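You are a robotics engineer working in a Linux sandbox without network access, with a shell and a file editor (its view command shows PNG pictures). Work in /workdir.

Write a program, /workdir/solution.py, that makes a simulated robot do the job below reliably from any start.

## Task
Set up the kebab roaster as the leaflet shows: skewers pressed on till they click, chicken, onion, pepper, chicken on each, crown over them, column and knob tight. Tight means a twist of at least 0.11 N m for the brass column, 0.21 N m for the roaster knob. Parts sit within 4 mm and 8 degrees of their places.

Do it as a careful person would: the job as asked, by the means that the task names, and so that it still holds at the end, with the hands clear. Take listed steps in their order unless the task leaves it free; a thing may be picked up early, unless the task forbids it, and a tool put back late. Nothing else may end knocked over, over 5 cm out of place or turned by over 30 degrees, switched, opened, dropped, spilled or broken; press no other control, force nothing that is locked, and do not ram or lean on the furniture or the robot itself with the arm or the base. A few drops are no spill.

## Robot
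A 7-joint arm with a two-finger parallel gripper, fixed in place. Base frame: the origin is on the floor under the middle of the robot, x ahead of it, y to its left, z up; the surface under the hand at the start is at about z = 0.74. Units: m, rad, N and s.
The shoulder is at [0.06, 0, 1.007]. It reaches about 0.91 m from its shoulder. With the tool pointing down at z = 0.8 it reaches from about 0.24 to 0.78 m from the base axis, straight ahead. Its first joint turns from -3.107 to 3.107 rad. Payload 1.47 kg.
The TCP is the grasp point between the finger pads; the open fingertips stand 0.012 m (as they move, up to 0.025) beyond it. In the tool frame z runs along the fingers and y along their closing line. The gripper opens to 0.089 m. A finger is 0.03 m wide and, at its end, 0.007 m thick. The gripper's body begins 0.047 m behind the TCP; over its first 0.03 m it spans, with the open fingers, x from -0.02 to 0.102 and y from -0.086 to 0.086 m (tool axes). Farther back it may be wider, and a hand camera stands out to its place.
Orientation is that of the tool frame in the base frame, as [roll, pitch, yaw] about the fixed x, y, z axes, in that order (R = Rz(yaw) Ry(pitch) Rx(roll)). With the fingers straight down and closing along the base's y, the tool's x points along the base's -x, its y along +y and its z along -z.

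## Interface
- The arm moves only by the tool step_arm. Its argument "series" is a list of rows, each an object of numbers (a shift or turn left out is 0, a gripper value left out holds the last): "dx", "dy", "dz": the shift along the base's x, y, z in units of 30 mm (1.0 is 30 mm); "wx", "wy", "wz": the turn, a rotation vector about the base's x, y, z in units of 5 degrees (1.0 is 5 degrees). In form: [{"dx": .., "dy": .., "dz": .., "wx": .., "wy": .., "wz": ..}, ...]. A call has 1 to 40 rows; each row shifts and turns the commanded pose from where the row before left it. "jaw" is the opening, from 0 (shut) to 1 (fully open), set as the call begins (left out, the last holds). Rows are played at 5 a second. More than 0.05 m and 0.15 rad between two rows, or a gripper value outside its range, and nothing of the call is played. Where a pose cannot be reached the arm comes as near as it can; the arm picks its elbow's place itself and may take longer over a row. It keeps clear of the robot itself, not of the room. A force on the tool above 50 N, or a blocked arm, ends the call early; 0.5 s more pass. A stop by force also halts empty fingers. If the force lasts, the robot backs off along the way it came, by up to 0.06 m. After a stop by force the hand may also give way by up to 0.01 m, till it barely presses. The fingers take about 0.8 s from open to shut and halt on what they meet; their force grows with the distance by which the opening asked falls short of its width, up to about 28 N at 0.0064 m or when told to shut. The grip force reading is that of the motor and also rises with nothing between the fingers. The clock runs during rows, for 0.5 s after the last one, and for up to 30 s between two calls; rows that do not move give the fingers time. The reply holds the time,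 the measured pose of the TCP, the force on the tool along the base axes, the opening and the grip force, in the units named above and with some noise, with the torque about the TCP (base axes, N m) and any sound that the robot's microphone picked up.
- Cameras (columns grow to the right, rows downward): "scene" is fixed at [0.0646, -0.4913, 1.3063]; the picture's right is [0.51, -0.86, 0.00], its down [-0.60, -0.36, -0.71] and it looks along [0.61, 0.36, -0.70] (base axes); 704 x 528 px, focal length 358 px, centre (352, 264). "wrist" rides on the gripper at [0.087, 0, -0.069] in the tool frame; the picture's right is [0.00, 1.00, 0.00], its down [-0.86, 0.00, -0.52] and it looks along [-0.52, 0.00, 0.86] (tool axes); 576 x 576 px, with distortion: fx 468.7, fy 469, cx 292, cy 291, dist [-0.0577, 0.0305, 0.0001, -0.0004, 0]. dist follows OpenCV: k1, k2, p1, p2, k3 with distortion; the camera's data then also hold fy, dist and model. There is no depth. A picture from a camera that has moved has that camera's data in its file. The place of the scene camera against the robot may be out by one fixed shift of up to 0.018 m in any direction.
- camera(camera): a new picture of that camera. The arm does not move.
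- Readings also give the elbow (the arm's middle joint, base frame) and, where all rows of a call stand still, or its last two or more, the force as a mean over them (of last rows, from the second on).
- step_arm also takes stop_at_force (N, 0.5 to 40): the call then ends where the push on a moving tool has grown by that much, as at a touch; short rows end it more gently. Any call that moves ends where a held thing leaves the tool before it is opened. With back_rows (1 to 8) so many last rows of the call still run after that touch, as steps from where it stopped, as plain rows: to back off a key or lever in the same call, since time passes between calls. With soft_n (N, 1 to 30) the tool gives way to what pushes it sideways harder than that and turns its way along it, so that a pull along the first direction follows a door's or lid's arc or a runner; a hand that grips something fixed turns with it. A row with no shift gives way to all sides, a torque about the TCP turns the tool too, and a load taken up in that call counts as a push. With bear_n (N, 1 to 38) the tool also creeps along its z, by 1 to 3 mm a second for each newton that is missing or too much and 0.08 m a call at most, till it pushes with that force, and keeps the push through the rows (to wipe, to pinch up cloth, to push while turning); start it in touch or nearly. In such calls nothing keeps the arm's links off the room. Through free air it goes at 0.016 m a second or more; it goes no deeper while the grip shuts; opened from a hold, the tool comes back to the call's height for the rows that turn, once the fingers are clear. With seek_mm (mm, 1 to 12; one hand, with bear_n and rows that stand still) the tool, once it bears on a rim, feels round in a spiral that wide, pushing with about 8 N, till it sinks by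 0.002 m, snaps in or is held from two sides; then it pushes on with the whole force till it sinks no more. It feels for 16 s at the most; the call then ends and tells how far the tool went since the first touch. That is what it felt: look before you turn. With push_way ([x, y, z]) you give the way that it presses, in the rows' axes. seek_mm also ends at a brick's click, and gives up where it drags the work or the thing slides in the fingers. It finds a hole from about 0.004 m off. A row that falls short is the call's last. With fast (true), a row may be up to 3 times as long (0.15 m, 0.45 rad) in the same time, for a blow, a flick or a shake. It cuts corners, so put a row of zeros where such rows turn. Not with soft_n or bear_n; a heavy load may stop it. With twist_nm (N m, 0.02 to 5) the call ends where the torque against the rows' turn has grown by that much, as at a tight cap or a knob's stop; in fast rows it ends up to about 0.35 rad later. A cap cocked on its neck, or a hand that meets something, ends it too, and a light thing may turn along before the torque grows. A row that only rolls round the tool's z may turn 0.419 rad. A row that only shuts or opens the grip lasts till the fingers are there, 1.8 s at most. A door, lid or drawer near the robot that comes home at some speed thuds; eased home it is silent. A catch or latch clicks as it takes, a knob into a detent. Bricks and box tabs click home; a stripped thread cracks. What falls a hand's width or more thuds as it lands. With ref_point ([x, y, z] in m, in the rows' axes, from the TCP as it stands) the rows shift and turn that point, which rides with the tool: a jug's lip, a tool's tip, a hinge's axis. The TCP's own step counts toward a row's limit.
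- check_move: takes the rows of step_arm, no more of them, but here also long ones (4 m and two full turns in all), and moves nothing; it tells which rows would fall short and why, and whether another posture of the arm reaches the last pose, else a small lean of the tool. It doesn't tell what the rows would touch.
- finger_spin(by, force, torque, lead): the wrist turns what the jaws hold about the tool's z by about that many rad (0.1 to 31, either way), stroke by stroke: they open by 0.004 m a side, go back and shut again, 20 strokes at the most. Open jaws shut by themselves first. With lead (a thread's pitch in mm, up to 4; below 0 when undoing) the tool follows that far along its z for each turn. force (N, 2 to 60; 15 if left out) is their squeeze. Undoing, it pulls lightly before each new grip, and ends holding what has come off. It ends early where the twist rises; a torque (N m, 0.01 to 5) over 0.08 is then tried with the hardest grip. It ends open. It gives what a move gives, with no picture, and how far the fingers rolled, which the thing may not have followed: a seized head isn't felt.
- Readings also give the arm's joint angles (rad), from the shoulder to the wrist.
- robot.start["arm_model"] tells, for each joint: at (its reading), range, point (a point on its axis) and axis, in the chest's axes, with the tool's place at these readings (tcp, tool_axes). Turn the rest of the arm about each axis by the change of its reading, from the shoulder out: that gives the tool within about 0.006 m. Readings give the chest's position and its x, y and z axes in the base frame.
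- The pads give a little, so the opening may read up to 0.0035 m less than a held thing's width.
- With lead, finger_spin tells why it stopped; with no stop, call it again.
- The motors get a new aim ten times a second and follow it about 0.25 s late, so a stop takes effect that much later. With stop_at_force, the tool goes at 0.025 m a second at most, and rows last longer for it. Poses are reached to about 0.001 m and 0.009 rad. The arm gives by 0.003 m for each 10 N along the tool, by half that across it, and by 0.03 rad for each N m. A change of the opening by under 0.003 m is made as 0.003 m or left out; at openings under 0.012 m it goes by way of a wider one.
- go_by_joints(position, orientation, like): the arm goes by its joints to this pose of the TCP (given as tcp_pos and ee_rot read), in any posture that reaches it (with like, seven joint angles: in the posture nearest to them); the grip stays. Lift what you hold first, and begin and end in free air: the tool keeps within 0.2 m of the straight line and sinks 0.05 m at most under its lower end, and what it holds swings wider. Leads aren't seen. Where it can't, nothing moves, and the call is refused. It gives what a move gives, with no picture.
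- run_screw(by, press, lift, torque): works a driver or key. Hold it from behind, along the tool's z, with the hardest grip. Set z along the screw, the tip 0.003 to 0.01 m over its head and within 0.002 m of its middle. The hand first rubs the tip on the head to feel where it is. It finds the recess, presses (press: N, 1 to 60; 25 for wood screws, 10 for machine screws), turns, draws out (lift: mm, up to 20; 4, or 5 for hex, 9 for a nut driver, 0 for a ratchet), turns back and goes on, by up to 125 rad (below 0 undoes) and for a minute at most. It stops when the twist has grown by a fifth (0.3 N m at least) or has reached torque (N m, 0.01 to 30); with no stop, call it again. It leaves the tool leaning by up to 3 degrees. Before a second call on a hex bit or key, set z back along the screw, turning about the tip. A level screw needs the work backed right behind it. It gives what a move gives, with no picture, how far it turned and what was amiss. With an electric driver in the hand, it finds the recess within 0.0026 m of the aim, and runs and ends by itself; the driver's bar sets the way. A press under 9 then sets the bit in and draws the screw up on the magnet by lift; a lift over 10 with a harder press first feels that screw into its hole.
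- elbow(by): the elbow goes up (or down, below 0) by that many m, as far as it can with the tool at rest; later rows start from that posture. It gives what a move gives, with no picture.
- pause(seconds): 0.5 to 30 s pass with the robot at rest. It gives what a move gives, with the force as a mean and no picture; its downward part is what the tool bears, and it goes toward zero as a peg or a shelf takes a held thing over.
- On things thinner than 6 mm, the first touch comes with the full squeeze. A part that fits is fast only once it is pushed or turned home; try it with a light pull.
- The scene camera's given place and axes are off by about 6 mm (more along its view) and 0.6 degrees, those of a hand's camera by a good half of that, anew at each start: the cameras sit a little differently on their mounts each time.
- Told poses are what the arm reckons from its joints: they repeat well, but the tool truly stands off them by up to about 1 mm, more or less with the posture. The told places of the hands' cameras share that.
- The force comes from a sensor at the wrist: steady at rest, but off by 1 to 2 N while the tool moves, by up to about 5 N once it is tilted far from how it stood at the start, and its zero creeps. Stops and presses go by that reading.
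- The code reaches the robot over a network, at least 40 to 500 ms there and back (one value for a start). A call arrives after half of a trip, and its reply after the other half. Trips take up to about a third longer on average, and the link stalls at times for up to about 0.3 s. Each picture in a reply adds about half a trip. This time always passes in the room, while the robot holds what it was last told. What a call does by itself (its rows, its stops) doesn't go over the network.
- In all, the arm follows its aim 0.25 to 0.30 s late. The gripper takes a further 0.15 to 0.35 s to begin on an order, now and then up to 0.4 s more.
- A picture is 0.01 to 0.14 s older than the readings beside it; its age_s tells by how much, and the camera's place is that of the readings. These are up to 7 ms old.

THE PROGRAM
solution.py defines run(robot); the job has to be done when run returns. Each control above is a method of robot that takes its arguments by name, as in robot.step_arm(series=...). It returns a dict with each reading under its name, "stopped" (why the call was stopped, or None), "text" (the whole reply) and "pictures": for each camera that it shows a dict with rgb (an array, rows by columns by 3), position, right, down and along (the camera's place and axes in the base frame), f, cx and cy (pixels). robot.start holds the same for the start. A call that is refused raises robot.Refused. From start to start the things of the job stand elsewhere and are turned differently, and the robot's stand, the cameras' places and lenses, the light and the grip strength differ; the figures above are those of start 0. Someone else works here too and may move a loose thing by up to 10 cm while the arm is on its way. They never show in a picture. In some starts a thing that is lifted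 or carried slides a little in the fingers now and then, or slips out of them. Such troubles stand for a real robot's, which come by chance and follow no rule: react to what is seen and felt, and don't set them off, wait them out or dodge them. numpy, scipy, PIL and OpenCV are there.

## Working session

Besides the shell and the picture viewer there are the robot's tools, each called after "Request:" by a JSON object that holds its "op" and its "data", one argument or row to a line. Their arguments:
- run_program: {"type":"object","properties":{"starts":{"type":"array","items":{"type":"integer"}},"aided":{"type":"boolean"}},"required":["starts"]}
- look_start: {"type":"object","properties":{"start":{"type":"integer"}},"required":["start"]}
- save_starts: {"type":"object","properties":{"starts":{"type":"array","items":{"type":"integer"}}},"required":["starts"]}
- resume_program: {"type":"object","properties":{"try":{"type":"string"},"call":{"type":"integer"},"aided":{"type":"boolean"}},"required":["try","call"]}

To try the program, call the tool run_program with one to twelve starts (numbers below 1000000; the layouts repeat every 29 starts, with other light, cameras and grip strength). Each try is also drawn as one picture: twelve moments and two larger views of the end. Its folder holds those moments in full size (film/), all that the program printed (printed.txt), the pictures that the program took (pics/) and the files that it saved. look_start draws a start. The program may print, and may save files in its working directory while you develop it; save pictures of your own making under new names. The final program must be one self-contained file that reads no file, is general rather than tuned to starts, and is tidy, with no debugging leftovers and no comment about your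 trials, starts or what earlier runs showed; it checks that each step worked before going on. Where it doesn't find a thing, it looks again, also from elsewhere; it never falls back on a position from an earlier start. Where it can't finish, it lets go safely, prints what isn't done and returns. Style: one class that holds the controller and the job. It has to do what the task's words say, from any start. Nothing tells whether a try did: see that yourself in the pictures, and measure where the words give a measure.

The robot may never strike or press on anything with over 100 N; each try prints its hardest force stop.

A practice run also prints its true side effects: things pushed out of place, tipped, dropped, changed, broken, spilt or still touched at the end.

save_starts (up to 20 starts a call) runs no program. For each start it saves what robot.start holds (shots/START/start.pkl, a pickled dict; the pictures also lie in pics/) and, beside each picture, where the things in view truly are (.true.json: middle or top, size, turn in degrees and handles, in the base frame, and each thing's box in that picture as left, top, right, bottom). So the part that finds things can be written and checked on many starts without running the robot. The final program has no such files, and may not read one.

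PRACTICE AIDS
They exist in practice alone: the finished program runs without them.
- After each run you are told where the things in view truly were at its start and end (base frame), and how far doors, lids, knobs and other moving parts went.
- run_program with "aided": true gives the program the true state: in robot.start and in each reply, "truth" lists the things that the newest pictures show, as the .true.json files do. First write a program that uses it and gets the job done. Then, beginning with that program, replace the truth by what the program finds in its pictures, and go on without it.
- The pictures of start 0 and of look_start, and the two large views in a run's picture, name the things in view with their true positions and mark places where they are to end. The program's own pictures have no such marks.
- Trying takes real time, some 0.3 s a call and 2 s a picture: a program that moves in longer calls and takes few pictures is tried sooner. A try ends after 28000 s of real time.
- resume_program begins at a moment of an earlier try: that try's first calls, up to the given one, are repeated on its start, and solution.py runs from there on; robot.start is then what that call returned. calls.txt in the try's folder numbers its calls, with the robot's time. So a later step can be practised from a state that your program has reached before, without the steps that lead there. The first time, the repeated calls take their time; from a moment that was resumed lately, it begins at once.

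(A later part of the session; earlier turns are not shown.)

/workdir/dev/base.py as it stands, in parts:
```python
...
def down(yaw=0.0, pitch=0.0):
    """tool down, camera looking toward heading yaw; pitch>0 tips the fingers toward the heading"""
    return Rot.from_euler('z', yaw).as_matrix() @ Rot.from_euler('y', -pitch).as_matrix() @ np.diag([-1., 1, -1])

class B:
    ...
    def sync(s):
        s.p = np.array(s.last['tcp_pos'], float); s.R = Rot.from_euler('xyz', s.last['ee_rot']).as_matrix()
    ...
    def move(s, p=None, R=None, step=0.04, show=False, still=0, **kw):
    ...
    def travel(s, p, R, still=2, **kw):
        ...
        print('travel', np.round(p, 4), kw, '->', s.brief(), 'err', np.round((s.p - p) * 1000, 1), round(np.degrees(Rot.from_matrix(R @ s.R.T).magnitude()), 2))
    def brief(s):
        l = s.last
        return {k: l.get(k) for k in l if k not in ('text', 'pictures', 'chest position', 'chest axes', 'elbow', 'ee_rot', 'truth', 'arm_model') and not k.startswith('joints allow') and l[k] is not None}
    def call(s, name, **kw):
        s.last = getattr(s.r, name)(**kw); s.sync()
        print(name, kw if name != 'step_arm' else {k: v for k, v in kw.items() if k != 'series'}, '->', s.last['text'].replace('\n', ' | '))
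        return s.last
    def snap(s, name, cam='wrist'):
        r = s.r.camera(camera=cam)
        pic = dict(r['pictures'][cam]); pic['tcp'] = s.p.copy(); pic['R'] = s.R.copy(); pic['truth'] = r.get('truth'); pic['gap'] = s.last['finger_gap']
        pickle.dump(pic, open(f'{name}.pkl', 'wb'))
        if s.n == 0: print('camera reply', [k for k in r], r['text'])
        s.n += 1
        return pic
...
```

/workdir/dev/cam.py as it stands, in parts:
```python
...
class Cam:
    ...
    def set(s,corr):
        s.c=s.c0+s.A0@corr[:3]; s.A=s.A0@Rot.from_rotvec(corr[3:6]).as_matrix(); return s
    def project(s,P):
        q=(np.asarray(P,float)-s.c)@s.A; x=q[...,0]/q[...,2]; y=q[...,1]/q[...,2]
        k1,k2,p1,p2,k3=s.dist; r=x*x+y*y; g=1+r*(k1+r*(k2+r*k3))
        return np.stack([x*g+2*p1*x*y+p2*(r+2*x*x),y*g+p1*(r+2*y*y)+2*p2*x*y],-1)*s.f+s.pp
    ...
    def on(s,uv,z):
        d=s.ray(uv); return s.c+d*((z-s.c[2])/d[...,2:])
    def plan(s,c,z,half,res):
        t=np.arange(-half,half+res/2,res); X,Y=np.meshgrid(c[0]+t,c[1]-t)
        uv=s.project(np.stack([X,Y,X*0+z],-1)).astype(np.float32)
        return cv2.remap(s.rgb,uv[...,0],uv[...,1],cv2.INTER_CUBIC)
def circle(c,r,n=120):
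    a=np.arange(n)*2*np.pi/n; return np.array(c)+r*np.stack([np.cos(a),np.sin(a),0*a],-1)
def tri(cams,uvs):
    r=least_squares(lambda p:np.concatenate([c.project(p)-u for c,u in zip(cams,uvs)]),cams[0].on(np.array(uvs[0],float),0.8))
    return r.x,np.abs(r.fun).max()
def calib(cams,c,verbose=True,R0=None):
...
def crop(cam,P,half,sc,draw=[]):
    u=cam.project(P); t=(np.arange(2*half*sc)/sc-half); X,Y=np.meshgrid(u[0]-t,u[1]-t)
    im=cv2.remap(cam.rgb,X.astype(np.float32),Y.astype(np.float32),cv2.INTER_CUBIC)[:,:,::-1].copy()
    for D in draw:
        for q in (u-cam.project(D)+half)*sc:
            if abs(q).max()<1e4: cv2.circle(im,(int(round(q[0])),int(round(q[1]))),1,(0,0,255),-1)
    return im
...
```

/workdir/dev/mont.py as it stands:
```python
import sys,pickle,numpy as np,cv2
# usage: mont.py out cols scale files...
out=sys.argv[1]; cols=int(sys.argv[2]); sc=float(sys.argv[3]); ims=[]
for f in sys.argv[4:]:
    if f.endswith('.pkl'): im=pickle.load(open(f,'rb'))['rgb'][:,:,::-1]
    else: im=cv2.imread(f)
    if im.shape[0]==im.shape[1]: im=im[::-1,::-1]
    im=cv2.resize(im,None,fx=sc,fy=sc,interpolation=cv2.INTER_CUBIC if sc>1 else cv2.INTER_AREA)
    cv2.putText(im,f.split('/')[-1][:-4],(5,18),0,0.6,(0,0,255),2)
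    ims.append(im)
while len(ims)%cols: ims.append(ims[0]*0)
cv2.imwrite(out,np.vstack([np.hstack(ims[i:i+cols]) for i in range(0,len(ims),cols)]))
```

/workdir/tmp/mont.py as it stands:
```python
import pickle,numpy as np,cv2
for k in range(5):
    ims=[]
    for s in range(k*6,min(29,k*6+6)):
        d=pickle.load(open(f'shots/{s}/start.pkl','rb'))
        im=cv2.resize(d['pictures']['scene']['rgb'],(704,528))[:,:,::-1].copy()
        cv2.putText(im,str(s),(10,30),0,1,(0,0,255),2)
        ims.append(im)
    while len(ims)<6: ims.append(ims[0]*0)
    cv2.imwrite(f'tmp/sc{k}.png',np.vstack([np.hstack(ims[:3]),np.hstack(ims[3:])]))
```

View /workdir/tmp/a.png

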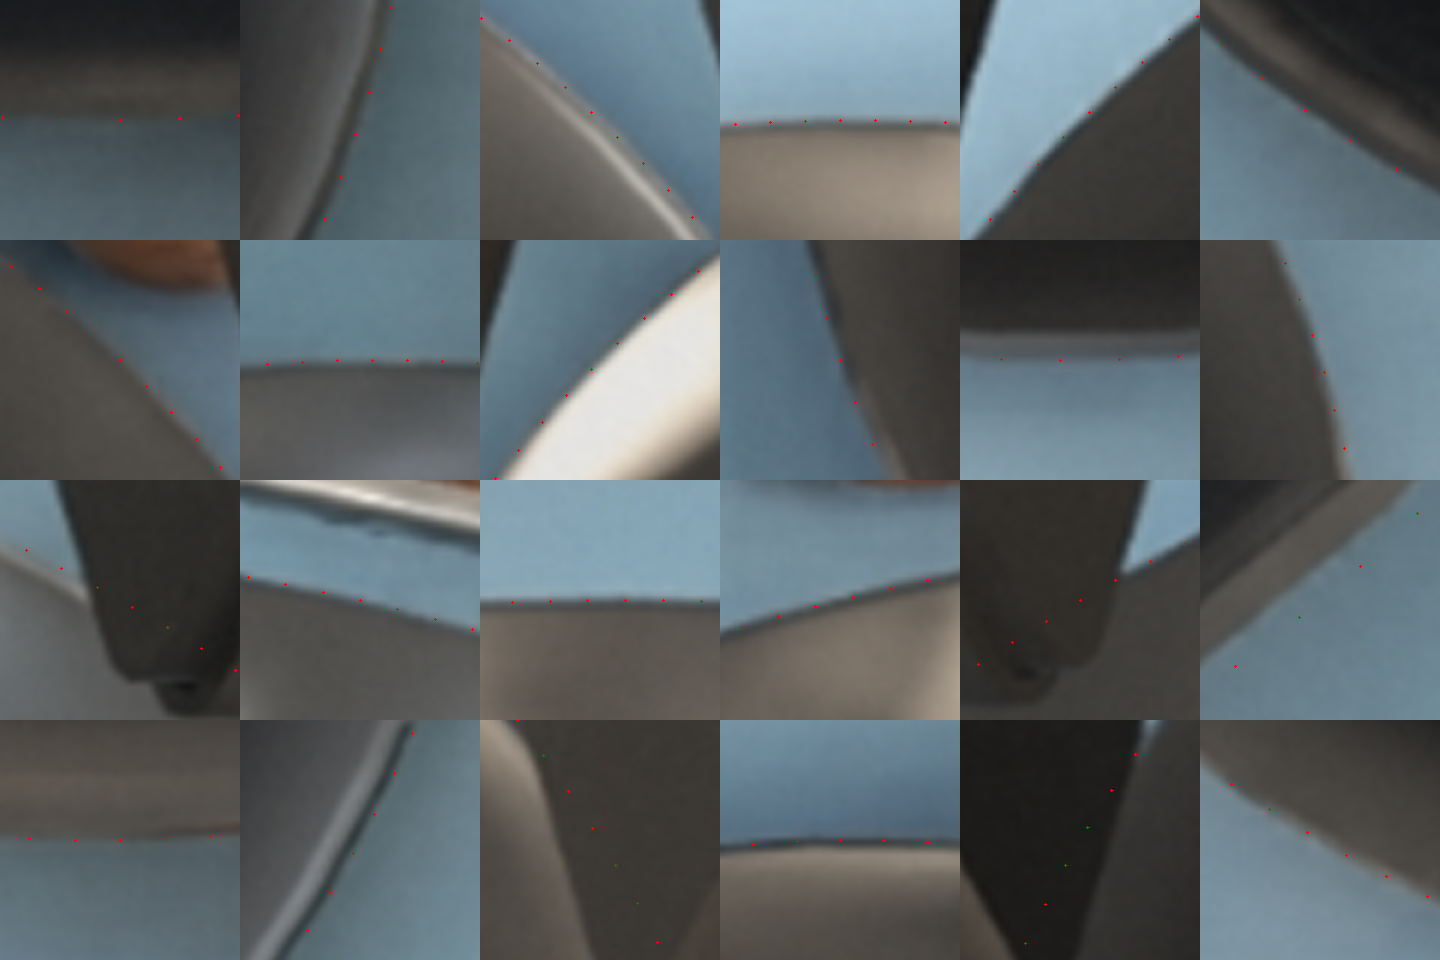

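```bash
cd /workdir && cat >> dev/cam.py <<'E'
def hole(cam,P,r,search=0.006):
    res=0.0002; im=cam.plan(P,P[2],search+2*r,res).astype(np.float32); g=np.log(im.max(2)+15)
    g=ndi.gaussian_filter(g,1.5); gy,gx=np.gradient(g); best=(-1,)
    for rr in r*np.array([0.8,0.85,0.9,0.95,1,1.05,1.1,1.15,1.2]):
        n=int(r*1.5/res); Y,X=np.mgrid[-n:n+1,-n:n+1]; D=np.hypot(X,Y)+1e-9; W=np.exp(-(D-rr/res)**2/2); W/=W.sum()
        m=np.hypot(gx,gy)+0.03
        S=cv2.filter2D(gx/m,-1,W*X/D)+cv2.filter2D(gy/m,-1,W*Y/D)
        i,j=np.unravel_index(S.argmax(),S.shape)
        if S[i,j]>best[0]: best=(S[i,j],rr,np.array([P[0]+(j-S.shape[1]//2)*res,P[1]-(i-S.shape[0]//2)*res,P[2]]))
    return best
E
cat > tmp/m2.py <<'E'
import sys,json; sys.path.insert(0,'dev')
from cam import *
R='runs/004_start0/'
c0=np.array([-0.0003,0.0042,0.006,-0.0013,0.006,0.003])
T=json.load(open('shots/0/pics/000_scene.true.json'))['things']
pts=[[*t['centre'][:2],t['foot_top_z'][1]] for t in T if t['size'][0]<0.05 and t['size'][0]>0.03 and t['tilt']==0]
nf=len(pts)
cams={n:Cam(R+n+'.pkl',c0) for n in ['fo0','fo1','fo2','fo3','fo4','fo5','pan1','pan2','cr0','cr1','cr2','col1','col2','col3','kn0']}
for u in [(755-490,243),(783-490,158),(668-490,261),(815-490,310)]:
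    pts.append(cams['cr1'].on(575-np.array(u)/0.85,0.764))
pts=np.array(pts); obs=[]
for n,cam in cams.items():
    for i,P in enumerate(pts):
        u=cam.project(P)
        if u.min()<15 or u.max()>560 or (P-cam.c)@cam.A[:,2]<0.05: continue
        s,r,Q=hole(cam,P,0.0043)
        if s>0.5: obs.append((cam,i,cam.project(Q),r,n))
for freef in (0,1):
    def res(x):
        out=[]
        for cam,i,u,r,n in obs:
            cam.set(x[:6]); cam.f=np.array([468.7,469])*(1+x[6]*freef); out.append(cam.project(x[7:].reshape(-1,3)[i])-u)
        return np.concatenate(out)
    r=least_squares(res,np.r_[c0,0,pts.ravel()],loss='soft_l1',x_scale=0.001)
    print(r.x[:7],len(obs),np.median(np.abs(r.fun)),np.abs(r.fun).max())
    P=r.x[7:].reshape(-1,3)
    print(np.c_[P,(P-pts)*1000,[np.mean([o[3] for o in obs if o[1]==i])*1000 for i in range(len(P))]])
    print(np.linalg.norm(P[nf+1:]-P[nf],axis=1))
E
python3 tmp/m2.py
```

```text
[-0.0003  0.0036  0.0059 -0.0024  0.0056  0.0016 -3.5109] 79 0.1105223148037453 1.2562264259031508
[[ 0.4064  0.1964  0.7757 -0.6151  0.4017 -0.2798  3.9007]
 [ 0.58    0.1273  0.7644  0.0293  0.2721 -0.5805  3.8393]
 [ 0.629  -0.0495  0.7755  0.0444  0.5286 -0.5496  3.5475]
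 [ 0.3056  0.1431  0.7758 -0.3988  0.0814 -0.1644  3.655 ]
 [ 0.5215  0.1432  0.7666 -0.5403  0.228  -0.4127  3.7356]
 [ 0.5781  0.2053  0.7645  0.0885  0.2532 -0.4557  3.9417]
 [ 0.4568  0.1306  0.7756 -0.1534  0.5526 -0.363   3.9238]
 [ 0.3137  0.0533  0.7758 -0.3471  0.3401 -0.1532  3.7983]
 [ 0.4867  0.2652  0.7668 -0.2751  0.1661 -0.1823  4.0133]
 [ 0.5763  0.2832  0.7645 -0.6886  0.1887 -0.5342  3.956 ]
 [ 0.3634 -0.4168  0.7636  0.0438  0.4973 -0.3641  3.44  ]
 [ 0.3016 -0.3961  0.7637  0.6382 -0.0219 -0.3098  4.515 ]
 [ 0.3762 -0.4806  0.7637  0.2332  0.1122 -0.2859  4.515 ]
 [ 0.412  -0.3738  0.7635 -0.1382  0.5268 -0.4774  4.515 ]]
[0.0651 0.0651 0.0649]
[-0.0003  0.0036  0.0056 -0.0026  0.0055  0.0016  0.0012] 79 0.11624783812257533 1.2581038546927061
[[ 0.4063  0.1964  0.7757 -0.6524  0.4167 -0.3189  3.9007]
 [ 0.58    0.1273  0.7644  0.0438  0.2653 -0.6119  3.8393]
 [ 0.629  -0.0494  0.7754 -0.0005  0.5769 -0.6139  3.5475]
 [ 0.3057  0.1431  0.7758 -0.3004  0.1008 -0.1602  3.655 ]
 [ 0.5215  0.1432  0.7665 -0.5331  0.2171 -0.4562  3.7356]
 [ 0.5781  0.2053  0.7645  0.1208  0.2698 -0.4903  3.9417]
 [ 0.4568  0.1305  0.7756 -0.1564  0.5454 -0.3904  3.9238]
 [ 0.3137  0.0534  0.7758 -0.3297  0.3718 -0.2041  3.7983]
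 [ 0.4867  0.2652  0.7667 -0.2911  0.2163 -0.3023  4.0133]
 [ 0.5763  0.2832  0.7644 -0.6742  0.2072 -0.5689  3.956 ]
 [ 0.3634 -0.4168  0.7636  0.0516  0.5041 -0.4177  3.44  ]
 [ 0.3016 -0.3961  0.7636  0.6349 -0.0125 -0.3787  4.515 ]
 [ 0.3762 -0.4806  0.7637  0.2407  0.1119 -0.3406  4.515 ]
 [ 0.412  -0.3738  0.7635 -0.128   0.5355 -0.5162  4.515 ]]
[0.0651 0.0651 0.0649]
```

```bash
cd /workdir
cat > tmp/m3.py <<'E'
import sys,json; sys.path.insert(0,'dev')
from cam import *
R='runs/004_start0/'
c0=np.array([-0.0003,0.0036,0.0059,-0.0024,0.0056,0.0016])
C=lambda n:Cam(R+n+'.pkl',c0)
U=lambda x,y:575-np.array([x%490,y%490])/0.85
print('stud top',tri([C('col0'),C('col1'),C('col2'),C('col3'),C('col4')],[U(1669,644),U(204,1187),U(741,1210),U(1263,1168),U(1752,1149)]))
print('hex top',tri([C('col0'),C('col1'),C('col2'),C('col3'),C('col4')],[U(1671,683),U(206,1210),U(741,1230),U(1261,1191),U(1750,1177)]))
print('sk tip',tri([C('col0'),C('col1'),C('col2'),C('col3'),C('col4')],[U(1796,646),U(321,1172),U(737,1122),U(1143,1176),U(1634,1158)]))
print('knob top',tri([C('col0'),C('col2'),C('col3'),C('kn2'),C('kn3')],[U(1601,740),U(567,1354),U(1338,1421),U(207,657),U(701,679)]))
f=C('fo5')
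print('board',f.on(U(1831,1065),0.754),f.on(U(1831,1319),0.754),C('cr0').on(U(132,332),0.754),C('kn0').on(U(1608,407),0.754),C('kn0').on(U(1732,59),0.754))
L=lambda n:Cam('runs/003_start0/'+n+'.pkl',c0)
V=lambda x,y:575-np.array([x%576,y%576])
print('leaf TR',tri([L('leaf2'),L('leaf0')],[V(1063,108),V(1662,90)]))
print('leaf BL',tri([L('leaf4'),L('leaf0'),f],[V(84,1044),V(1189,476),U(1697,1367)]))
print('leaf BR',tri([L('leaf3'),L('leaf0'),C('col3')],[V(1083,1002),V(1695,441),U(1407,1259)]))
S=Cam(R+'g0.pkl'); print('leaf TL/TR via scene',tri([S,L('leaf2')],[(447,101),V(1063,108)]),tri([S,L('leaf1')],[(291,74),V(72,112)]))
print('table',S.on([41,230],0.739),S.on([270,112],0.739),S.on([610,202],0.739))
ims=[]
p=[0.4989,-0.2853]
ims.append(crop(C('pan6'),[0.4239,-0.2865,0.875],30,6,[circle([0.4239,-0.2865,z],0.003,8) for z in (0.889,0.879,0.869)]))
ims.append(crop(C('col0'),[*p,0.88],30,6,[circle([*p,z],0.003,8) for z in (0.889,0.879,0.869)]))
ims.append(crop(C('col0'),[*p,0.763],30,6,[circle([*p,z],0.012,24) for z in (0.754,0.770)]))
q=[0.5737,-0.284]
ims.append(crop(C('col0'),[*q,0.885],45,4,[circle([*q,z],r,24) for z,r in ((0.874,0.01),(0.894,0.003))]))
ims.append(crop(C('col1'),[*q,0.875],45,4,[circle([*q,z],r,24) for z,r in ((0.874,0.01),(0.894,0.003))]))
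ims.append(crop(C('col3'),[*q,0.76],45,4,[circle([*q,z],r,24) for z,r in ((0.754,0.01),)]))
k=[0.6227,-0.4137]
for n in ('kn2','kn3'): ims.append(crop(C(n),[*k,0.765],60,3,[circle([*k,z],r,24) for z,r in ((0.754,0.01),(0.762,0.016),(0.779,0.016))]))
cv2.imwrite('tmp/a.png',np.vstack([np.hstack(ims[:4]),np.hstack(ims[4:])]))
E
python3 tmp/m3.py
```

```text
stud top (array([ 0.5744, -0.2827,  0.8924]), np.float64(1.6288682671035986))
hex top (array([ 0.5746, -0.2823,  0.8696]), np.float64(1.3313128728883044))
sk tip (array([ 0.4999, -0.2841,  0.8875]), np.float64(1.6857497082101531))
knob top (array([ 0.6304, -0.4136,  0.7791]), np.float64(1.511344803666475))
board [0.272  0.3405 0.754 ] [0.6294 0.3339 0.754 ] [ 0.2917 -0.4948  0.754 ] [ 0.6503 -0.4828  0.754 ] [ 0.2923 -0.4921  0.754 ]
leaf TR (array([ 1.137 , -0.3682,  0.9649]), np.float64(2.8415016680698955))
leaf BL (array([0.697 , 0.149 , 0.7435]), np.float64(0.25296902047429626))
leaf BR (array([ 0.7255, -0.272 ,  0.7451]), np.float64(0.9367671314886366))
leaf TL/TR via scene (array([ 0.8695, -0.259 ,  1.0053]), np.float64(2.504026992570317)) (array([0.8571, 0.1626, 1.0035]), np.float64(0.4729280458078904))
table [0.2688 0.5343 0.739 ] [1.1372 0.5232 0.739 ] [ 1.1307 -0.6831  0.739 ]
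```

View /workdir/tmp/a.png

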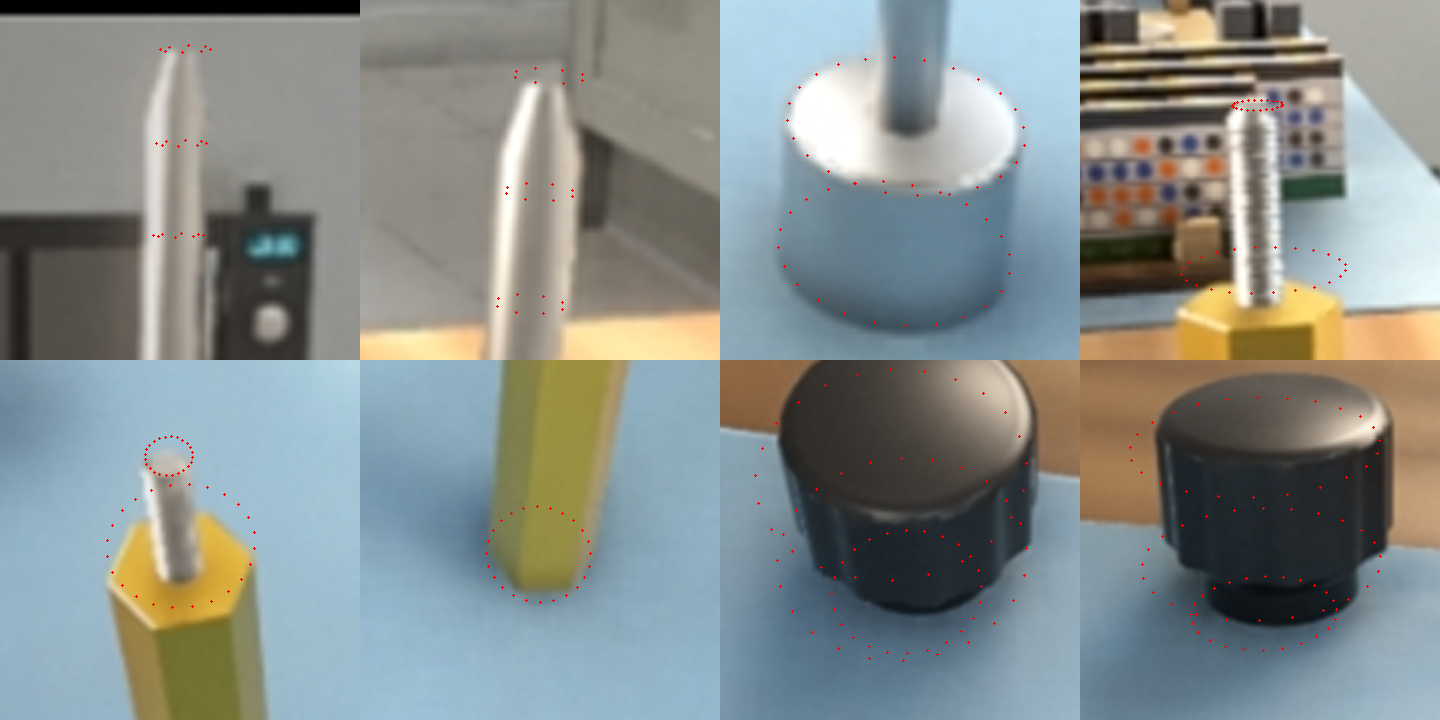

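```bash
cd /workdir
python3 - <<'E'
s=open('dev/base.py').read()
s=s.replace("s.last['text'].replace('\\n', ' | '))","' | '.join(l for l in s.last['text'].split('\\n') if not l.startswith(('chest', 'elbow', 'joint'))))")
s=s.replace("    def brief(s):","""    def fine(s, p, R, off=(0, 0, 0), n=3):
        for i in range(n):
            e = np.array(p) - (s.p + s.R @ off); w = Rot.from_matrix(R @ s.R.T).as_rotvec()
            print('   fine', np.round(e * 1000, 2), np.round(w * 1000, 1))
            if np.linalg.norm(e[:2]) < 0.00025 or i == n - 1: break
            s.last = s.r.step_arm(series=[dict(zip(['dx', 'dy', 'dz'], map(float, e / 0.03))), dict(dx=0)]); s.sync()
    def jaw(s, gap):
        s.call('step_arm', series=[dict(dx=0)], jaw=gap / 0.0887)
    def brief(s):""")
s=s.replace("'elbow', 'ee_rot',","'elbow', 'ee_rot', 'joint angles',")
open('dev/base.py','w').write(s)
E
cat > dev/e3.py <<'E'
def run(robot):
    b = B(robot); pi = np.pi; Z = np.array([0, 0, 1.])
    b.travel([0.45, -0.06, 1.05], down(pi), still=0)
    b.call('go_by_joints', position=[0.45, -0.06, 1.05], orientation=list(Rot.from_matrix(down(pi)).as_euler('xyz')), like=[-0.15, -0.3, 0, 2.1, 0, 1.35, 0])
    for d in [0.2] * 8 + [-0.2] * 8:
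        r = robot.step_arm(series=[dict(dx=d / 30, dy=d / 30)]); print(d, r['tcp_pos'], r['ee_rot'])
    b.last = r; b.sync()
    pan = np.array([0.4696, -0.0802]); R = down(2 * pi / 3 + 0.02)
    c = [0.5745, -0.2825]
    b.travel([*c, 0.94], R, jaw=0.5)
    b.move([*c, 0.862], R, still=1); b.fine([*c, 0.862], R, n=4)
    b.snap('c0'); b.jaw(0.021); b.jaw(0); b.snap('c1')
    b.move([*c, 0.93], R, still=2); b.snap('c2')
    b.travel([*pan, 0.93], R)
    off = np.array([0, 0, 0.108])
    b.move([*pan, 0.778 + 0.108], R, still=1); b.fine([*pan, 0.778], R, off, 4); b.snap('c3')
    b.call('step_arm', series=[dict(dz=-0.05)] * 12, stop_at_force=5); b.snap('c4')
    b.call('step_arm', series=[dict(dz=0)] * 3, bear_n=8, seek_mm=3); b.snap('c5')
    for i in range(4):
        r = b.call('finger_spin', by=31, lead=1, torque=0.16)
        b.snap(f'c6{i}')
        if 'twist' in r['text'] or r['stopped']: break
    b.jaw(0.05)
    b.move(b.p + 0.1 * Z); b.snap('c7')
    for k, c in enumerate([[0.4995, -0.2845], [0.4242, -0.2865], [0.3492, -0.288]]):
        R = down(pi / 2); a = np.radians(1.2) + k * 2 * pi / 3; peg = pan + 0.065 * np.array([np.cos(a), np.sin(a)])
        b.travel([*c, 0.95], R, jaw=0.3)
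        b.move([*c, 0.865], R, still=1); b.fine([*c, 0.865], R)
        b.snap(f's{k}0'); b.jaw(0); b.snap(f's{k}1')
        b.move([*c, 1.03], R, still=2); b.snap(f's{k}2')
        R = down([pi, 2 * pi / 3, pi / 3][k])
        b.travel([*peg, 1.03], R); off = np.array([0, 0, 0.111])
        b.move([*peg, 0.778 + 0.111], R, still=1); b.fine([*peg, 0.778], R, off, 4); b.snap(f's{k}3')
        b.call('step_arm', series=[dict(dz=-0.05)] * 16, stop_at_force=5); b.snap(f's{k}4')
        if k == 0: b.call('step_arm', series=[dict(dz=0)] * 3, bear_n=30, seek_mm=3)
        elif k == 1: b.call('step_arm', series=[dict(dz=-0.03)] * 25, stop_at_force=30)
        else:
            for i in range(8): b.call('step_arm', series=[dict(dz=-0.05), dict(dz=0), dict(dz=0)])
        b.snap(f's{k}5')
        b.jaw(0.03)
        b.move(b.p + 0.1 * Z); b.snap(f's{k}6')
E
cat dev/base.py dev/e3.py > solution.py
```

```text
(no output)
```

Request:
{"op": "run_program", "data": {
  "starts": [0],
  "aided": true
}}

```text
start 0: the program ran to its end; ended at 273 s after 116 calls; force stops 0; side effects: none; picture: runs/005_start0/film.png
truly, at the start (base frame, m): roaster pan middle [0.47, -0.08, 0.766], turned -89.0 degrees; chicken chunk middle [0.407, 0.196, 0.765], turned 10.0 degrees; onion round middle [0.646, 0.134, 0.756], turned -99.0 degrees; green pepper chunk middle [0.58, 0.127, 0.759], turned -89.0 degrees; chicken chunk middle [0.629, -0.05, 0.765], turned -20.0 degrees; chicken chunk middle [0.306, 0.143, 0.765], turned 177.0 degrees; onion round middle [0.522, 0.143, 0.76], turned 108.0 degrees; green pepper chunk middle [0.578, 0.205, 0.759], turned -89.0 degrees; chicken chunk middle [0.457, 0.13, 0.765], turned -115.0 degrees; chicken chunk middle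 [0.314, 0.053, 0.765], turned 76.0 degrees; onion round middle [0.487, 0.265, 0.76], turned 7.0 degrees; green pepper chunk middle [0.577, 0.283, 0.759], turned -89.0 degrees; chicken chunk middle [0.408, 0.356, 0.759], turned 19.0 degrees; three-armed crown middle [0.366, -0.433, 0.759], turned -169.0 degrees; upright skewer middle [0.349, -0.288, 0.821], turned -89.0 degrees; upright skewer middle [0.424, -0.287, 0.821], turned -89.0 degrees
truly, at the end (base frame, m): roaster pan middle [0.468, -0.079, 0.766], turned -92.0 degrees; chicken chunk middle [0.407, 0.196, 0.765], turned 10.0 degrees; onion round middle [0.646, 0.134, 0.756], turned -99.0 degrees; green pepper chunk middle [0.58, 0.127, 0.759], turned -89.0 degrees; chicken chunk middle [0.629, -0.05, 0.765], turned -20.0 degrees; chicken chunk middle [0.306, 0.143, 0.765], turned 177.0 degrees; onion round middle [0.522, 0.143, 0.76], turned 108.0 degrees; green pepper chunk middle [0.578, 0.205, 0.759], turned -89.0 degrees; chicken chunk middle [0.457, 0.13, 0.765], turned -115.0 degrees; chicken chunk middle [0.314, 0.053, 0.765], turned 76.0 degrees; onion round middle [0.487, 0.265, 0.76], turned 7.0 degrees; green pepper chunk middle [0.577, 0.283, 0.759], turned -89.0 degrees; chicken chunk middle [0.408, 0.356, 0.759], turned 19.0 degrees; three-armed crown middle [0.366, -0.433, 0.759], turned -169.0 degrees; upright skewer middle [0.502, -0.178, 0.779], turned 61.0 degrees; upright skewer middle [0.456, -0.094, 0.767], turned 171.0 degrees
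ch as was asked; the commanded pose now lies on the row's line, as far along as the tool got
step_arm {} -> clock: 259.4 | tcp_pos: [0.4389, -0.136, 0.8837] | ee_rot: [-3.142, -0.009, -2.098] | ft_force: [0.3, -1.1, 2.3] | mean force: [0.07, -0.96, 2.15] | wrist_torque: [-0.08, 0.05, 0.0] | finger_gap: 0.0067 | gripper_force: 28.2
step_arm {} -> clock: 260.7 | tcp_pos: [0.4394, -0.1362, 0.8837] | ee_rot: [3.14, -0.007, -2.098] | ft_force: [-0.7, -0.6, 6.6] | mean force: [-0.67, -0.64, 6.55] | wrist_torque: [0.01, 0.17, 0.0] | finger_gap: 0.0067 | gripper_force: 28.3
step_arm {} -> clock: 262.0 | tcp_pos: [0.4394, -0.137, 0.8835] | ee_rot: [3.14, -0.005, -2.098] | ft_force: [-0.5, 0.3, 8.3] | mean force: [-0.55, 0.13, 8.4] | wrist_torque: [0.12, 0.19, -0.01] | finger_gap: 0.0067 | gripper_force: 28.1
step_arm {} -> clock: 263.3 | tcp_pos: [0.4395, -0.137, 0.8834] | ee_rot: [3.141, -0.005, -2.098] | ft_force: [-1.2, 0.0, 11.8] | mean force: [-1.34, -0.13, 11.67] | wrist_torque: [0.09, 0.23, 0.0] | finger_gap: 0.0067 | gripper_force: 28.2
step_arm {} -> clock: 264.7 | tcp_pos: [0.4399, -0.1371, 0.8834] | ee_rot: [3.14, -0.007, -2.098] | ft_force: [-2.1, 0.0, 13.9] | mean force: [-1.83, -0.02, 13.67] | wrist_torque: [0.14, 0.31, 0.0] | finger_gap: 0.0067 | gripper_force: 27.6
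step_arm {} -> clock: 266.0 | tcp_pos: [0.4405, -0.1368, 0.8834] | ee_rot: [3.136, -0.007, -2.098] | ft_force: [-3.2, 0.5, 17.6] | mean force: [-3.0, 0.35, 17.38] | wrist_torque: [0.15, 0.44, 0.0] | finger_gap: 0.0073 | gripper_force: 28.3
step_arm {} -> clock: 267.3 | tcp_pos: [0.4405, -0.1368, 0.8833] | ee_rot: [3.138, -0.005, -2.098] | ft_force: [-2.7, 0.8, 19.2] | mean force: [-3.2, 0.85, 19.25] | wrist_torque: [0.18, 0.52, 0.0] | finger_gap: 0.0073 | gripper_force: 28.2
step_arm {} -> clock: 268.6 | tcp_pos: [0.4412, -0.137, 0.8828] | ee_rot: [3.136, -0.004, -2.096] | ft_force: [-2.9, 1.7, 21.2] | mean force: [-3.08, 1.2, 20.82] | wrist_torque: [0.3, 0.6, 0.0] | finger_gap: 0.0067 | gripper_force: 28.2
step_arm {'jaw': 0.3382187147688839} -> clock: 271.1 | tcp_pos: [0.4407, -0.1366, 0.8829] | ee_rot: [3.131, -0.005, -2.096] | ft_force: [0.2, -0.3, 0.2] | mean force: [0.13, -0.26, 0.42] | wrist_torque: [0.04, 0.05, -0.01] | finger_gap: 0.03 | gripper_force: 0.1
move [ 0.4407 -0.1366  0.9829] {} -> {'clock': 272.4, 'tcp_pos': [0.4383, -0.1362, 0.9712], 'ft_force': [0.1, -0.1, -0.3], 'wrist_torque': [0.0, 0.04, 0.0], 'finger_gap': 0.03, 'gripper_force': 0.1} err [ -2.4   0.4 -11.7] 0.6
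```

```bash
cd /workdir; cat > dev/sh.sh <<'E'
sed "s/'//g; s/tcp_pos: //; s/ee_rot: //; s/ft_force:/F/; s/mean force:/mF/; s/wrist_torque:/T/; s/finger_gap:/gap/; s/gripper_force:/gf/; s/clock: /t/; s/, /,/g; s/ | /|/g" $1
E
sh dev/sh.sh runs/005_start0/printed.txt | head -75 | cut -c1-520;  R=runs/005_start0; python3 dev/mont.py tmp/a.png 5 0.6 $R/c[0-57].pkl $R/s0?.pkl $R/s16.pkl
```

```text
travel [ 0.45 -0.06  1.05] {} -> {t5.1,[0.4504,-0.0615,1.0496],F [0.2,-0.1,0.0],T [0.01,0.03,-0.01],gap 0.0887,gf 0.1} err [ 0.4 -1.5 -0.4] 0.38
go_by_joints {position: [0.45,-0.06,1.05],orientation: [np.float64(3.141592653589793),np.float64(0.0),np.float64(-2.220446049250313e-16)],like: [-0.15,-0.3,0,2.1,0,1.35,0]} -> t7.0|[0.4502,-0.06,1.0496]|[-3.14,-0.002,0.0]|F [0.1,-0.2,0.5]|T [0.01,0.01,0.0]|gap 0.0887|gf 0.1
0.2 [0.4501,-0.0598,1.0499] [-3.14,-0.002,0.0]
0.2 [0.4501,-0.0598,1.0499] [-3.14,-0.002,0.0]
0.2 [0.4509,-0.0592,1.0498] [-3.14,-0.002,0.002]
0.2 [0.4509,-0.0593,1.0499] [-3.14,-0.002,0.0]
0.2 [0.4509,-0.0593,1.0499] [-3.14,-0.002,0.0]
0.2 [0.4509,-0.0593,1.0499] [-3.14,-0.002,0.0]
0.2 [0.4518,-0.0586,1.0499] [-3.14,-0.002,0.002]
0.2 [0.4517,-0.0587,1.05] [-3.14,-0.002,0.0]
-0.2 [0.4517,-0.0587,1.0499] [-3.14,-0.002,0.0]
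-0.2 [0.4517,-0.0587,1.05] [-3.14,-0.002,0.0]
-0.2 [0.4508,-0.0592,1.05] [-3.14,-0.002,0.0]
-0.2 [0.4509,-0.0591,1.0499] [-3.14,-0.002,0.0]
-0.2 [0.4509,-0.0591,1.0499] [-3.14,-0.002,0.0]
-0.2 [0.4509,-0.0591,1.0499] [-3.14,-0.002,0.0]
-0.2 [0.4499,-0.0598,1.05] [-3.14,-0.002,0.0]
-0.2 [0.45,-0.0597,1.0499] [-3.14,-0.002,0.0]
travel [ 0.5745 -0.2825  0.94  ] {jaw: 0.5} -> {t25.0,[0.5746,-0.2825,0.9402],F [0.0,-0.3,0.0],mF [0.31,-0.53,0.1],T [0.05,0.01,-0.01],gap 0.0445,gf 0.0} err [0.1 0.  0.2] 0.06
move [ 0.5745 -0.2825  0.862 ] {} -> {t26.3,[0.5747,-0.2824,0.8613],F [0.0,-0.2,0.0],T [0.03,0.01,-0.01],gap 0.0445,gf 0.1} err [ 0.2  0.1 -0.7] 0.13
   fine [-0.2 -0.1  0.7] [-2.  -0.5  0.8]
camera reply [stopped,text,taken,truth,pictures] taken
step_arm {jaw: 0.23675310033821872} -> t28.2|[0.5747,-0.2824,0.8618]|[-3.141,0.0,-1.028]|F [0.0,-0.3,0.0]|mF [0.06,-0.32,0.02]|T [0.04,0.01,0.0]|gap 0.0215|gf 0.0
step_arm {jaw: 0.0} -> t29.5|[0.5739,-0.2828,0.8619]|[-3.141,0.0,-1.028]|F [0.2,-0.1,0.1]|mF [0.19,-0.18,-0.01]|T [0.03,0.04,0.0]|gap 0.018|gf 28.0
move [ 0.5745 -0.2825  0.93  ] {} -> {t31.4,[0.5748,-0.2823,0.9304],F [0.0,0.1,-2.6],mF [-0.14,0.08,-2.23],T [-0.02,0.0,0.0],gap 0.018,gf 28.6} err [0.3 0.2 0.4] 0.13
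travel [ 0.4696 -0.0802  0.93  ] {} -> {t34.0,[0.4701,-0.08,0.9294],F [0.3,-0.1,-2.8],mF [-0.06,0.44,-2.67],T [0.01,0.06,-0.01],gap 0.018,gf 28.1} err [ 0.5  0.2 -0.6] 0.13
move [ 0.4696 -0.0802  0.886 ] {} -> {t35.4,[0.469,-0.0803,0.8857],F [0.1,0.0,-2.7],T [-0.01,0.02,-0.01],gap 0.018,gf 27.5} err [-0.6 -0.1 -0.3] 0.06
   fine [0.55 0.07 0.3 ] [-0.3  0.5  0.8]
   fine [-0.65  0.37 -0.2 ] [-0.3  0.5  0.8]
   fine [ 0.65 -0.13 -0.8 ] [-0.3  0.5  0.8]
   fine [ 0.05 -0.63  0.5 ] [-0.3  0.5  0.8]
step_arm {stop_at_force: 5} -> t42.1|[0.4694,-0.0799,0.871]|[-3.141,0.002,-1.028]|F [0.5,-0.2,-2.6]|T [0.01,0.01,-0.01]|gap 0.018|gf 27.8|stopped in row 11: the force on the tool changed by as much as was asked; the commanded pose now lies on the rows line,as far along as the tool got
step_arm {bear_n: 8,seek_mm: 3} -> t59.8|[0.4658,-0.0784,0.8704]|[-3.135,-0.011,-1.025]|F [5.4,-2.9,4.5]|mF [-0.74,0.06,5.32]|T [0.0,0.06,-0.02]|gap 0.018|gf 27.9|the tool went since the first touch: [-0.0035,0.0017,-0.0006]
finger_spin {by: 31,lead: 1,torque: 0.16} -> t121.1|[0.4664,-0.0786,0.8676]|[3.138,0.004,-2.784]|F [0.0,-0.2,0.1]|mF [0.07,-0.09,-0.58]|T [0.03,0.01,-0.01]|gap 0.0285|gf 0.1|fingers rolled: 17.453|strokes: 7
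finger_spin {by: 31,lead: 1,torque: 0.16} -> t166.2|[0.4664,-0.0784,0.8669]|[-3.137,-0.007,0.039]|F [-0.1,-0.3,-0.1]|mF [0.01,-0.08,-0.15]|T [0.04,0.0,-0.01]|gap 0.0285|gf 0.0|fingers rolled: 7.208|strokes: 5|stopped: the twist at the wrist rose to the torque asked for
step_arm {jaw: 0.5636978579481399} -> t168.0|[0.4664,-0.0784,0.8669]|[-3.137,-0.007,0.039]|F [0.2,-0.3,-0.2]|mF [0.05,-0.21,-0.14]|T [0.06,0.04,-0.01]|gap 0.0505|gf 0.1
move [ 0.4664 -0.0784  0.9669] {} -> {t169.4,[0.4661,-0.0784,0.9666],F [-0.1,-0.2,0.1],T [0.04,-0.01,-0.01],gap 0.0505,gf 0.1} err [-0.3  0.  -0.3] 0.0
travel [ 0.4995 -0.2845  0.95  ] {jaw: 0.3} -> {t173.2,[0.4996,-0.285,0.9502],F [0.1,0.0,0.0],mF [-0.01,0.09,0.02],T [0.0,0.03,0.0],gap 0.0265,gf 0.0} err [ 0.1 -0.5  0.2] 0.31
move [ 0.4995 -0.2845  0.865 ] {} -> {t174.7,[0.4997,-0.2833,0.8647],F [0.1,-0.2,-0.4],T [0.04,0.03,-0.01],gap 0.0265,gf 0.0} err [ 0.2  1.2 -0.3] 0.3
   fine [-0.2 -1.2  0.3] [-2.  -3.6  3.2]
   fine [0.  0.6 0.1] [-2.  -3.6  3.2]
   fine [-0.1  0.5  0.1] [-2.  -3.6  3.2]
step_arm {jaw: 0.0} -> t178.8|[0.4996,-0.285,0.8649]|[3.138,0.002,-1.574]|F [0.3,0.1,-0.3]|mF [0.33,0.03,-0.21]|T [0.0,0.06,0.0]|gap 0.0067|gf 27.6
move [ 0.4995 -0.2845  1.03  ] {} -> {t181.2,[0.4996,-0.2839,1.03],F [0.2,0.0,-1.2],mF [-0.12,-0.07,-0.76],T [0.01,0.05,-0.01],gap 0.0067,gf 28.2} err [0.1 0.6 0. ] 0.22
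travel [ 0.5346 -0.0788  1.03  ] {} -> {t184.9,[0.5347,-0.079,1.03],F [0.0,-0.4,-1.4],mF [0.14,0.05,-1.13],T [0.06,0.01,-0.01],gap 0.0067,gf 27.6} err [ 0.1 -0.2  0. ] 0.48
move [ 0.5346 -0.0788  0.889 ] {} -> {t186.6,[0.5342,-0.0789,0.8882],F [-0.4,-0.2,-1.0],T [0.04,-0.04,-0.01],gap 0.0067,gf 28.3} err [-0.4 -0.1 -0.8] 0.19
   fine [0.39 0.24 0.8 ] [ 1.6  0.  -3. ]
   fine [-1.21 -0.56 -0.7 ] [ 1.6  0.  -3. ]
   fine [ 0.29  0.34 -0.  ] [ 1.6  0.  -3. ]
   fine [ 0.19  0.34 -0.1 ] [ 1.6  0.  -3. ]
step_arm {stop_at_force: 5} -> t192.5|[0.5354,-0.079,0.8839]|[3.14,0.0,0.003]|F [0.1,-0.2,0.1]|T [0.04,-0.02,-0.01]|gap 0.0067|gf 28.1|stopped in row 7: the force on the tool changed by as much as was asked; the commanded pose now lies on the rows line,as far along as the tool got
step_arm {bear_n: 30,seek_mm: 3} -> t201.5|[0.535,-0.081,0.8472]|[-3.138,0.018,-0.005]|F [-0.2,0.2,0.6]|mF [-0.29,0.29,10.31]|T [0.02,0.07,0.0]|gap 0.0067|gf 27.6|the tool went since the first touch: [0.0001,-0.0021,-0.0367]|heard: snap|stopped in row 3: it sank and bears again,or is held from two sides; the commanded pose is now the measured one
step_arm {jaw: 0.3382187147688839} -> t203.3|[0.5351,-0.081,0.8473]|[-3.138,0.018,-0.005]|F [0.2,-0.1,0.0]|mF [0.04,-0.08,0.1]|T [0.02,0.04,0.0]|gap 0.03|gf 0.0
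move [ 0.5351 -0.081   0.9473] {} -> {t204.7,[0.5352,-0.0811,0.9463],F [-0.1,0.2,-0.5],T [-0.01,0.0,-0.01],gap 0.03,gf 0.1} err [ 0.1 -0.1 -1. ] 0.0
travel [ 0.4242 -0.2865  0.95  ] {jaw: 0.3} -> {t208.4,[0.4247,-0.2865,0.9499],F [-0.3,0.1,-0.1],mF [-0.11,0.05,-0.07],T [-0.02,-0.03,-0.01],gap 0.0267,gf 0.0} err [ 0.5  0.  -0.1] 0.07
move [ 0.4242 -0.2865  0.865 ] {} -> {t209.9,[0.4242,-0.2861,0.865],F [-0.2,0.1,0.1],T [0.0,-0.01,-0.01],gap 0.0267,gf 0.1} err [0.  0.4 0. ] 0.07
   fine [ 0.  -0.4  0. ] [0.  0.4 1.2]
   fine [-0.3  0.6 -0.3] [0.  1.6 1.2]
   fine [ 0.6 -0.5  0. ] [0.  1.6 1.2]
step_arm {jaw: 0.0} -> t214.0|[0.4237,-0.2861,0.8649]|[-3.14,0.0,-1.572]|F [0.5,-0.2,0.0]|mF [0.4,-0.16,0.04]|T [0.02,0.06,-0.01]|gap 0.0067|gf 27.6
move [ 0.4242 -0.2865  1.03  ] {} -> {t216.4,[0.4238,-0.2867,1.0304],F [0.0,-0.1,-1.0],mF [-0.2,-0.13,-0.73],T [0.02,0.01,-0.01],gap 0.0067,gf 27.9} err [-0.4 -0.2  0.4] 0.11
travel [ 0.4359 -0.0246  1.03  ] {} -> {t219.3,[0.4358,-0.0246,1.0295],F [0.2,-0.1,-0.9],mF [-0.05,0.48,-1.08],T [0.02,0.04,-0.01],gap 0.0067,gf 28.0} err [-0.1  0.  -0.5] 0.31
move [ 0.4359 -0.0246  0.889 ] {} -> {t221.0,[0.4359,-0.0251,0.8889],F [-0.3,-0.1,-1.0],T [0.02,-0.03,-0.02],gap 0.0067,gf 27.5} err [-0.  -0.5 -0.1] 0.3
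   fine [0.37 0.7  0.1 ] [ 1.8 -3.1  3.8]
   fine [-0.53  0.1   0.2 ] [ 1.8 -3.1  3.8]
   fine [ 0.07 -0.8  -0.6 ] [ 1.8 -3.1  3.8]
   fine [-0.53  0.2   0.8 ] [ 1.8 -3.1  3.8]
step_arm {stop_at_force: 5} -> t226.7|[0.4367,-0.0246,0.8841]|[3.138,0.0,-1.051]|F [0.0,0.0,0.6]|T [-0.03,0.06,-0.01]|gap 0.0067|gf 28.1|stopped in row 6: the force on the tool changed by as much as was asked; the commanded pose now lies on the rows line,as far along as the tool got
step_arm {stop_at_force: 30} -> t232.8|[0.4407,-0.0267,0.8765]|[3.14,-0.01,-1.053]|F [-3.1,-3.3,24.7]|T [-0.2,0.49,0.02]|gap 0.0067|gf 27.4
step_arm {jaw: 0.3382187147688839} -> t235.5|[0.4403,-0.0265,0.8765]|[3.142,-0.01,-1.053]|F [0.2,0.0,0.2]|mF [0.28,-0.07,0.28]|T [0.0,0.05,-0.01]|gap 0.03|gf 0.1
move [ 0.4403 -0.0265  0.9765] {} -> {t236.8,[0.436,-0.0246,0.9615],F [-0.2,0.2,0.2],T [-0.02,-0.01,-0.01],gap 0.03,gf 0.1} err [ -4.3   1.9 -15. ] 0.46
travel [ 0.3492 -0.288   0.95  ] {jaw: 0.3} -> {t239.7,[0.3492,-0.2885,0.9506],F [0.4,0.0,0.5],mF [-0.06,-0.47,0.2],T [0.0,0.08,-0.01],gap 0.0267,gf 0.1} err [ 0.  -0.5  0.6] 0.26
move [ 0.3492 -0.288   0.865 ] {} -> {t241.2,[0.3499,-0.288,0.8645],F [-0.1,-0.4,0.4],T [0.06,0.01,0.0],gap 0.0267,gf 0.1} err [ 0.7  0.  -0.5] 0.26
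   fine [-0.7  0.   0.5] [-2.  -1.6 -3.8]
   fine [ 0.  -1.1 -0.8] [-2.  -1.6 -5.8]
```

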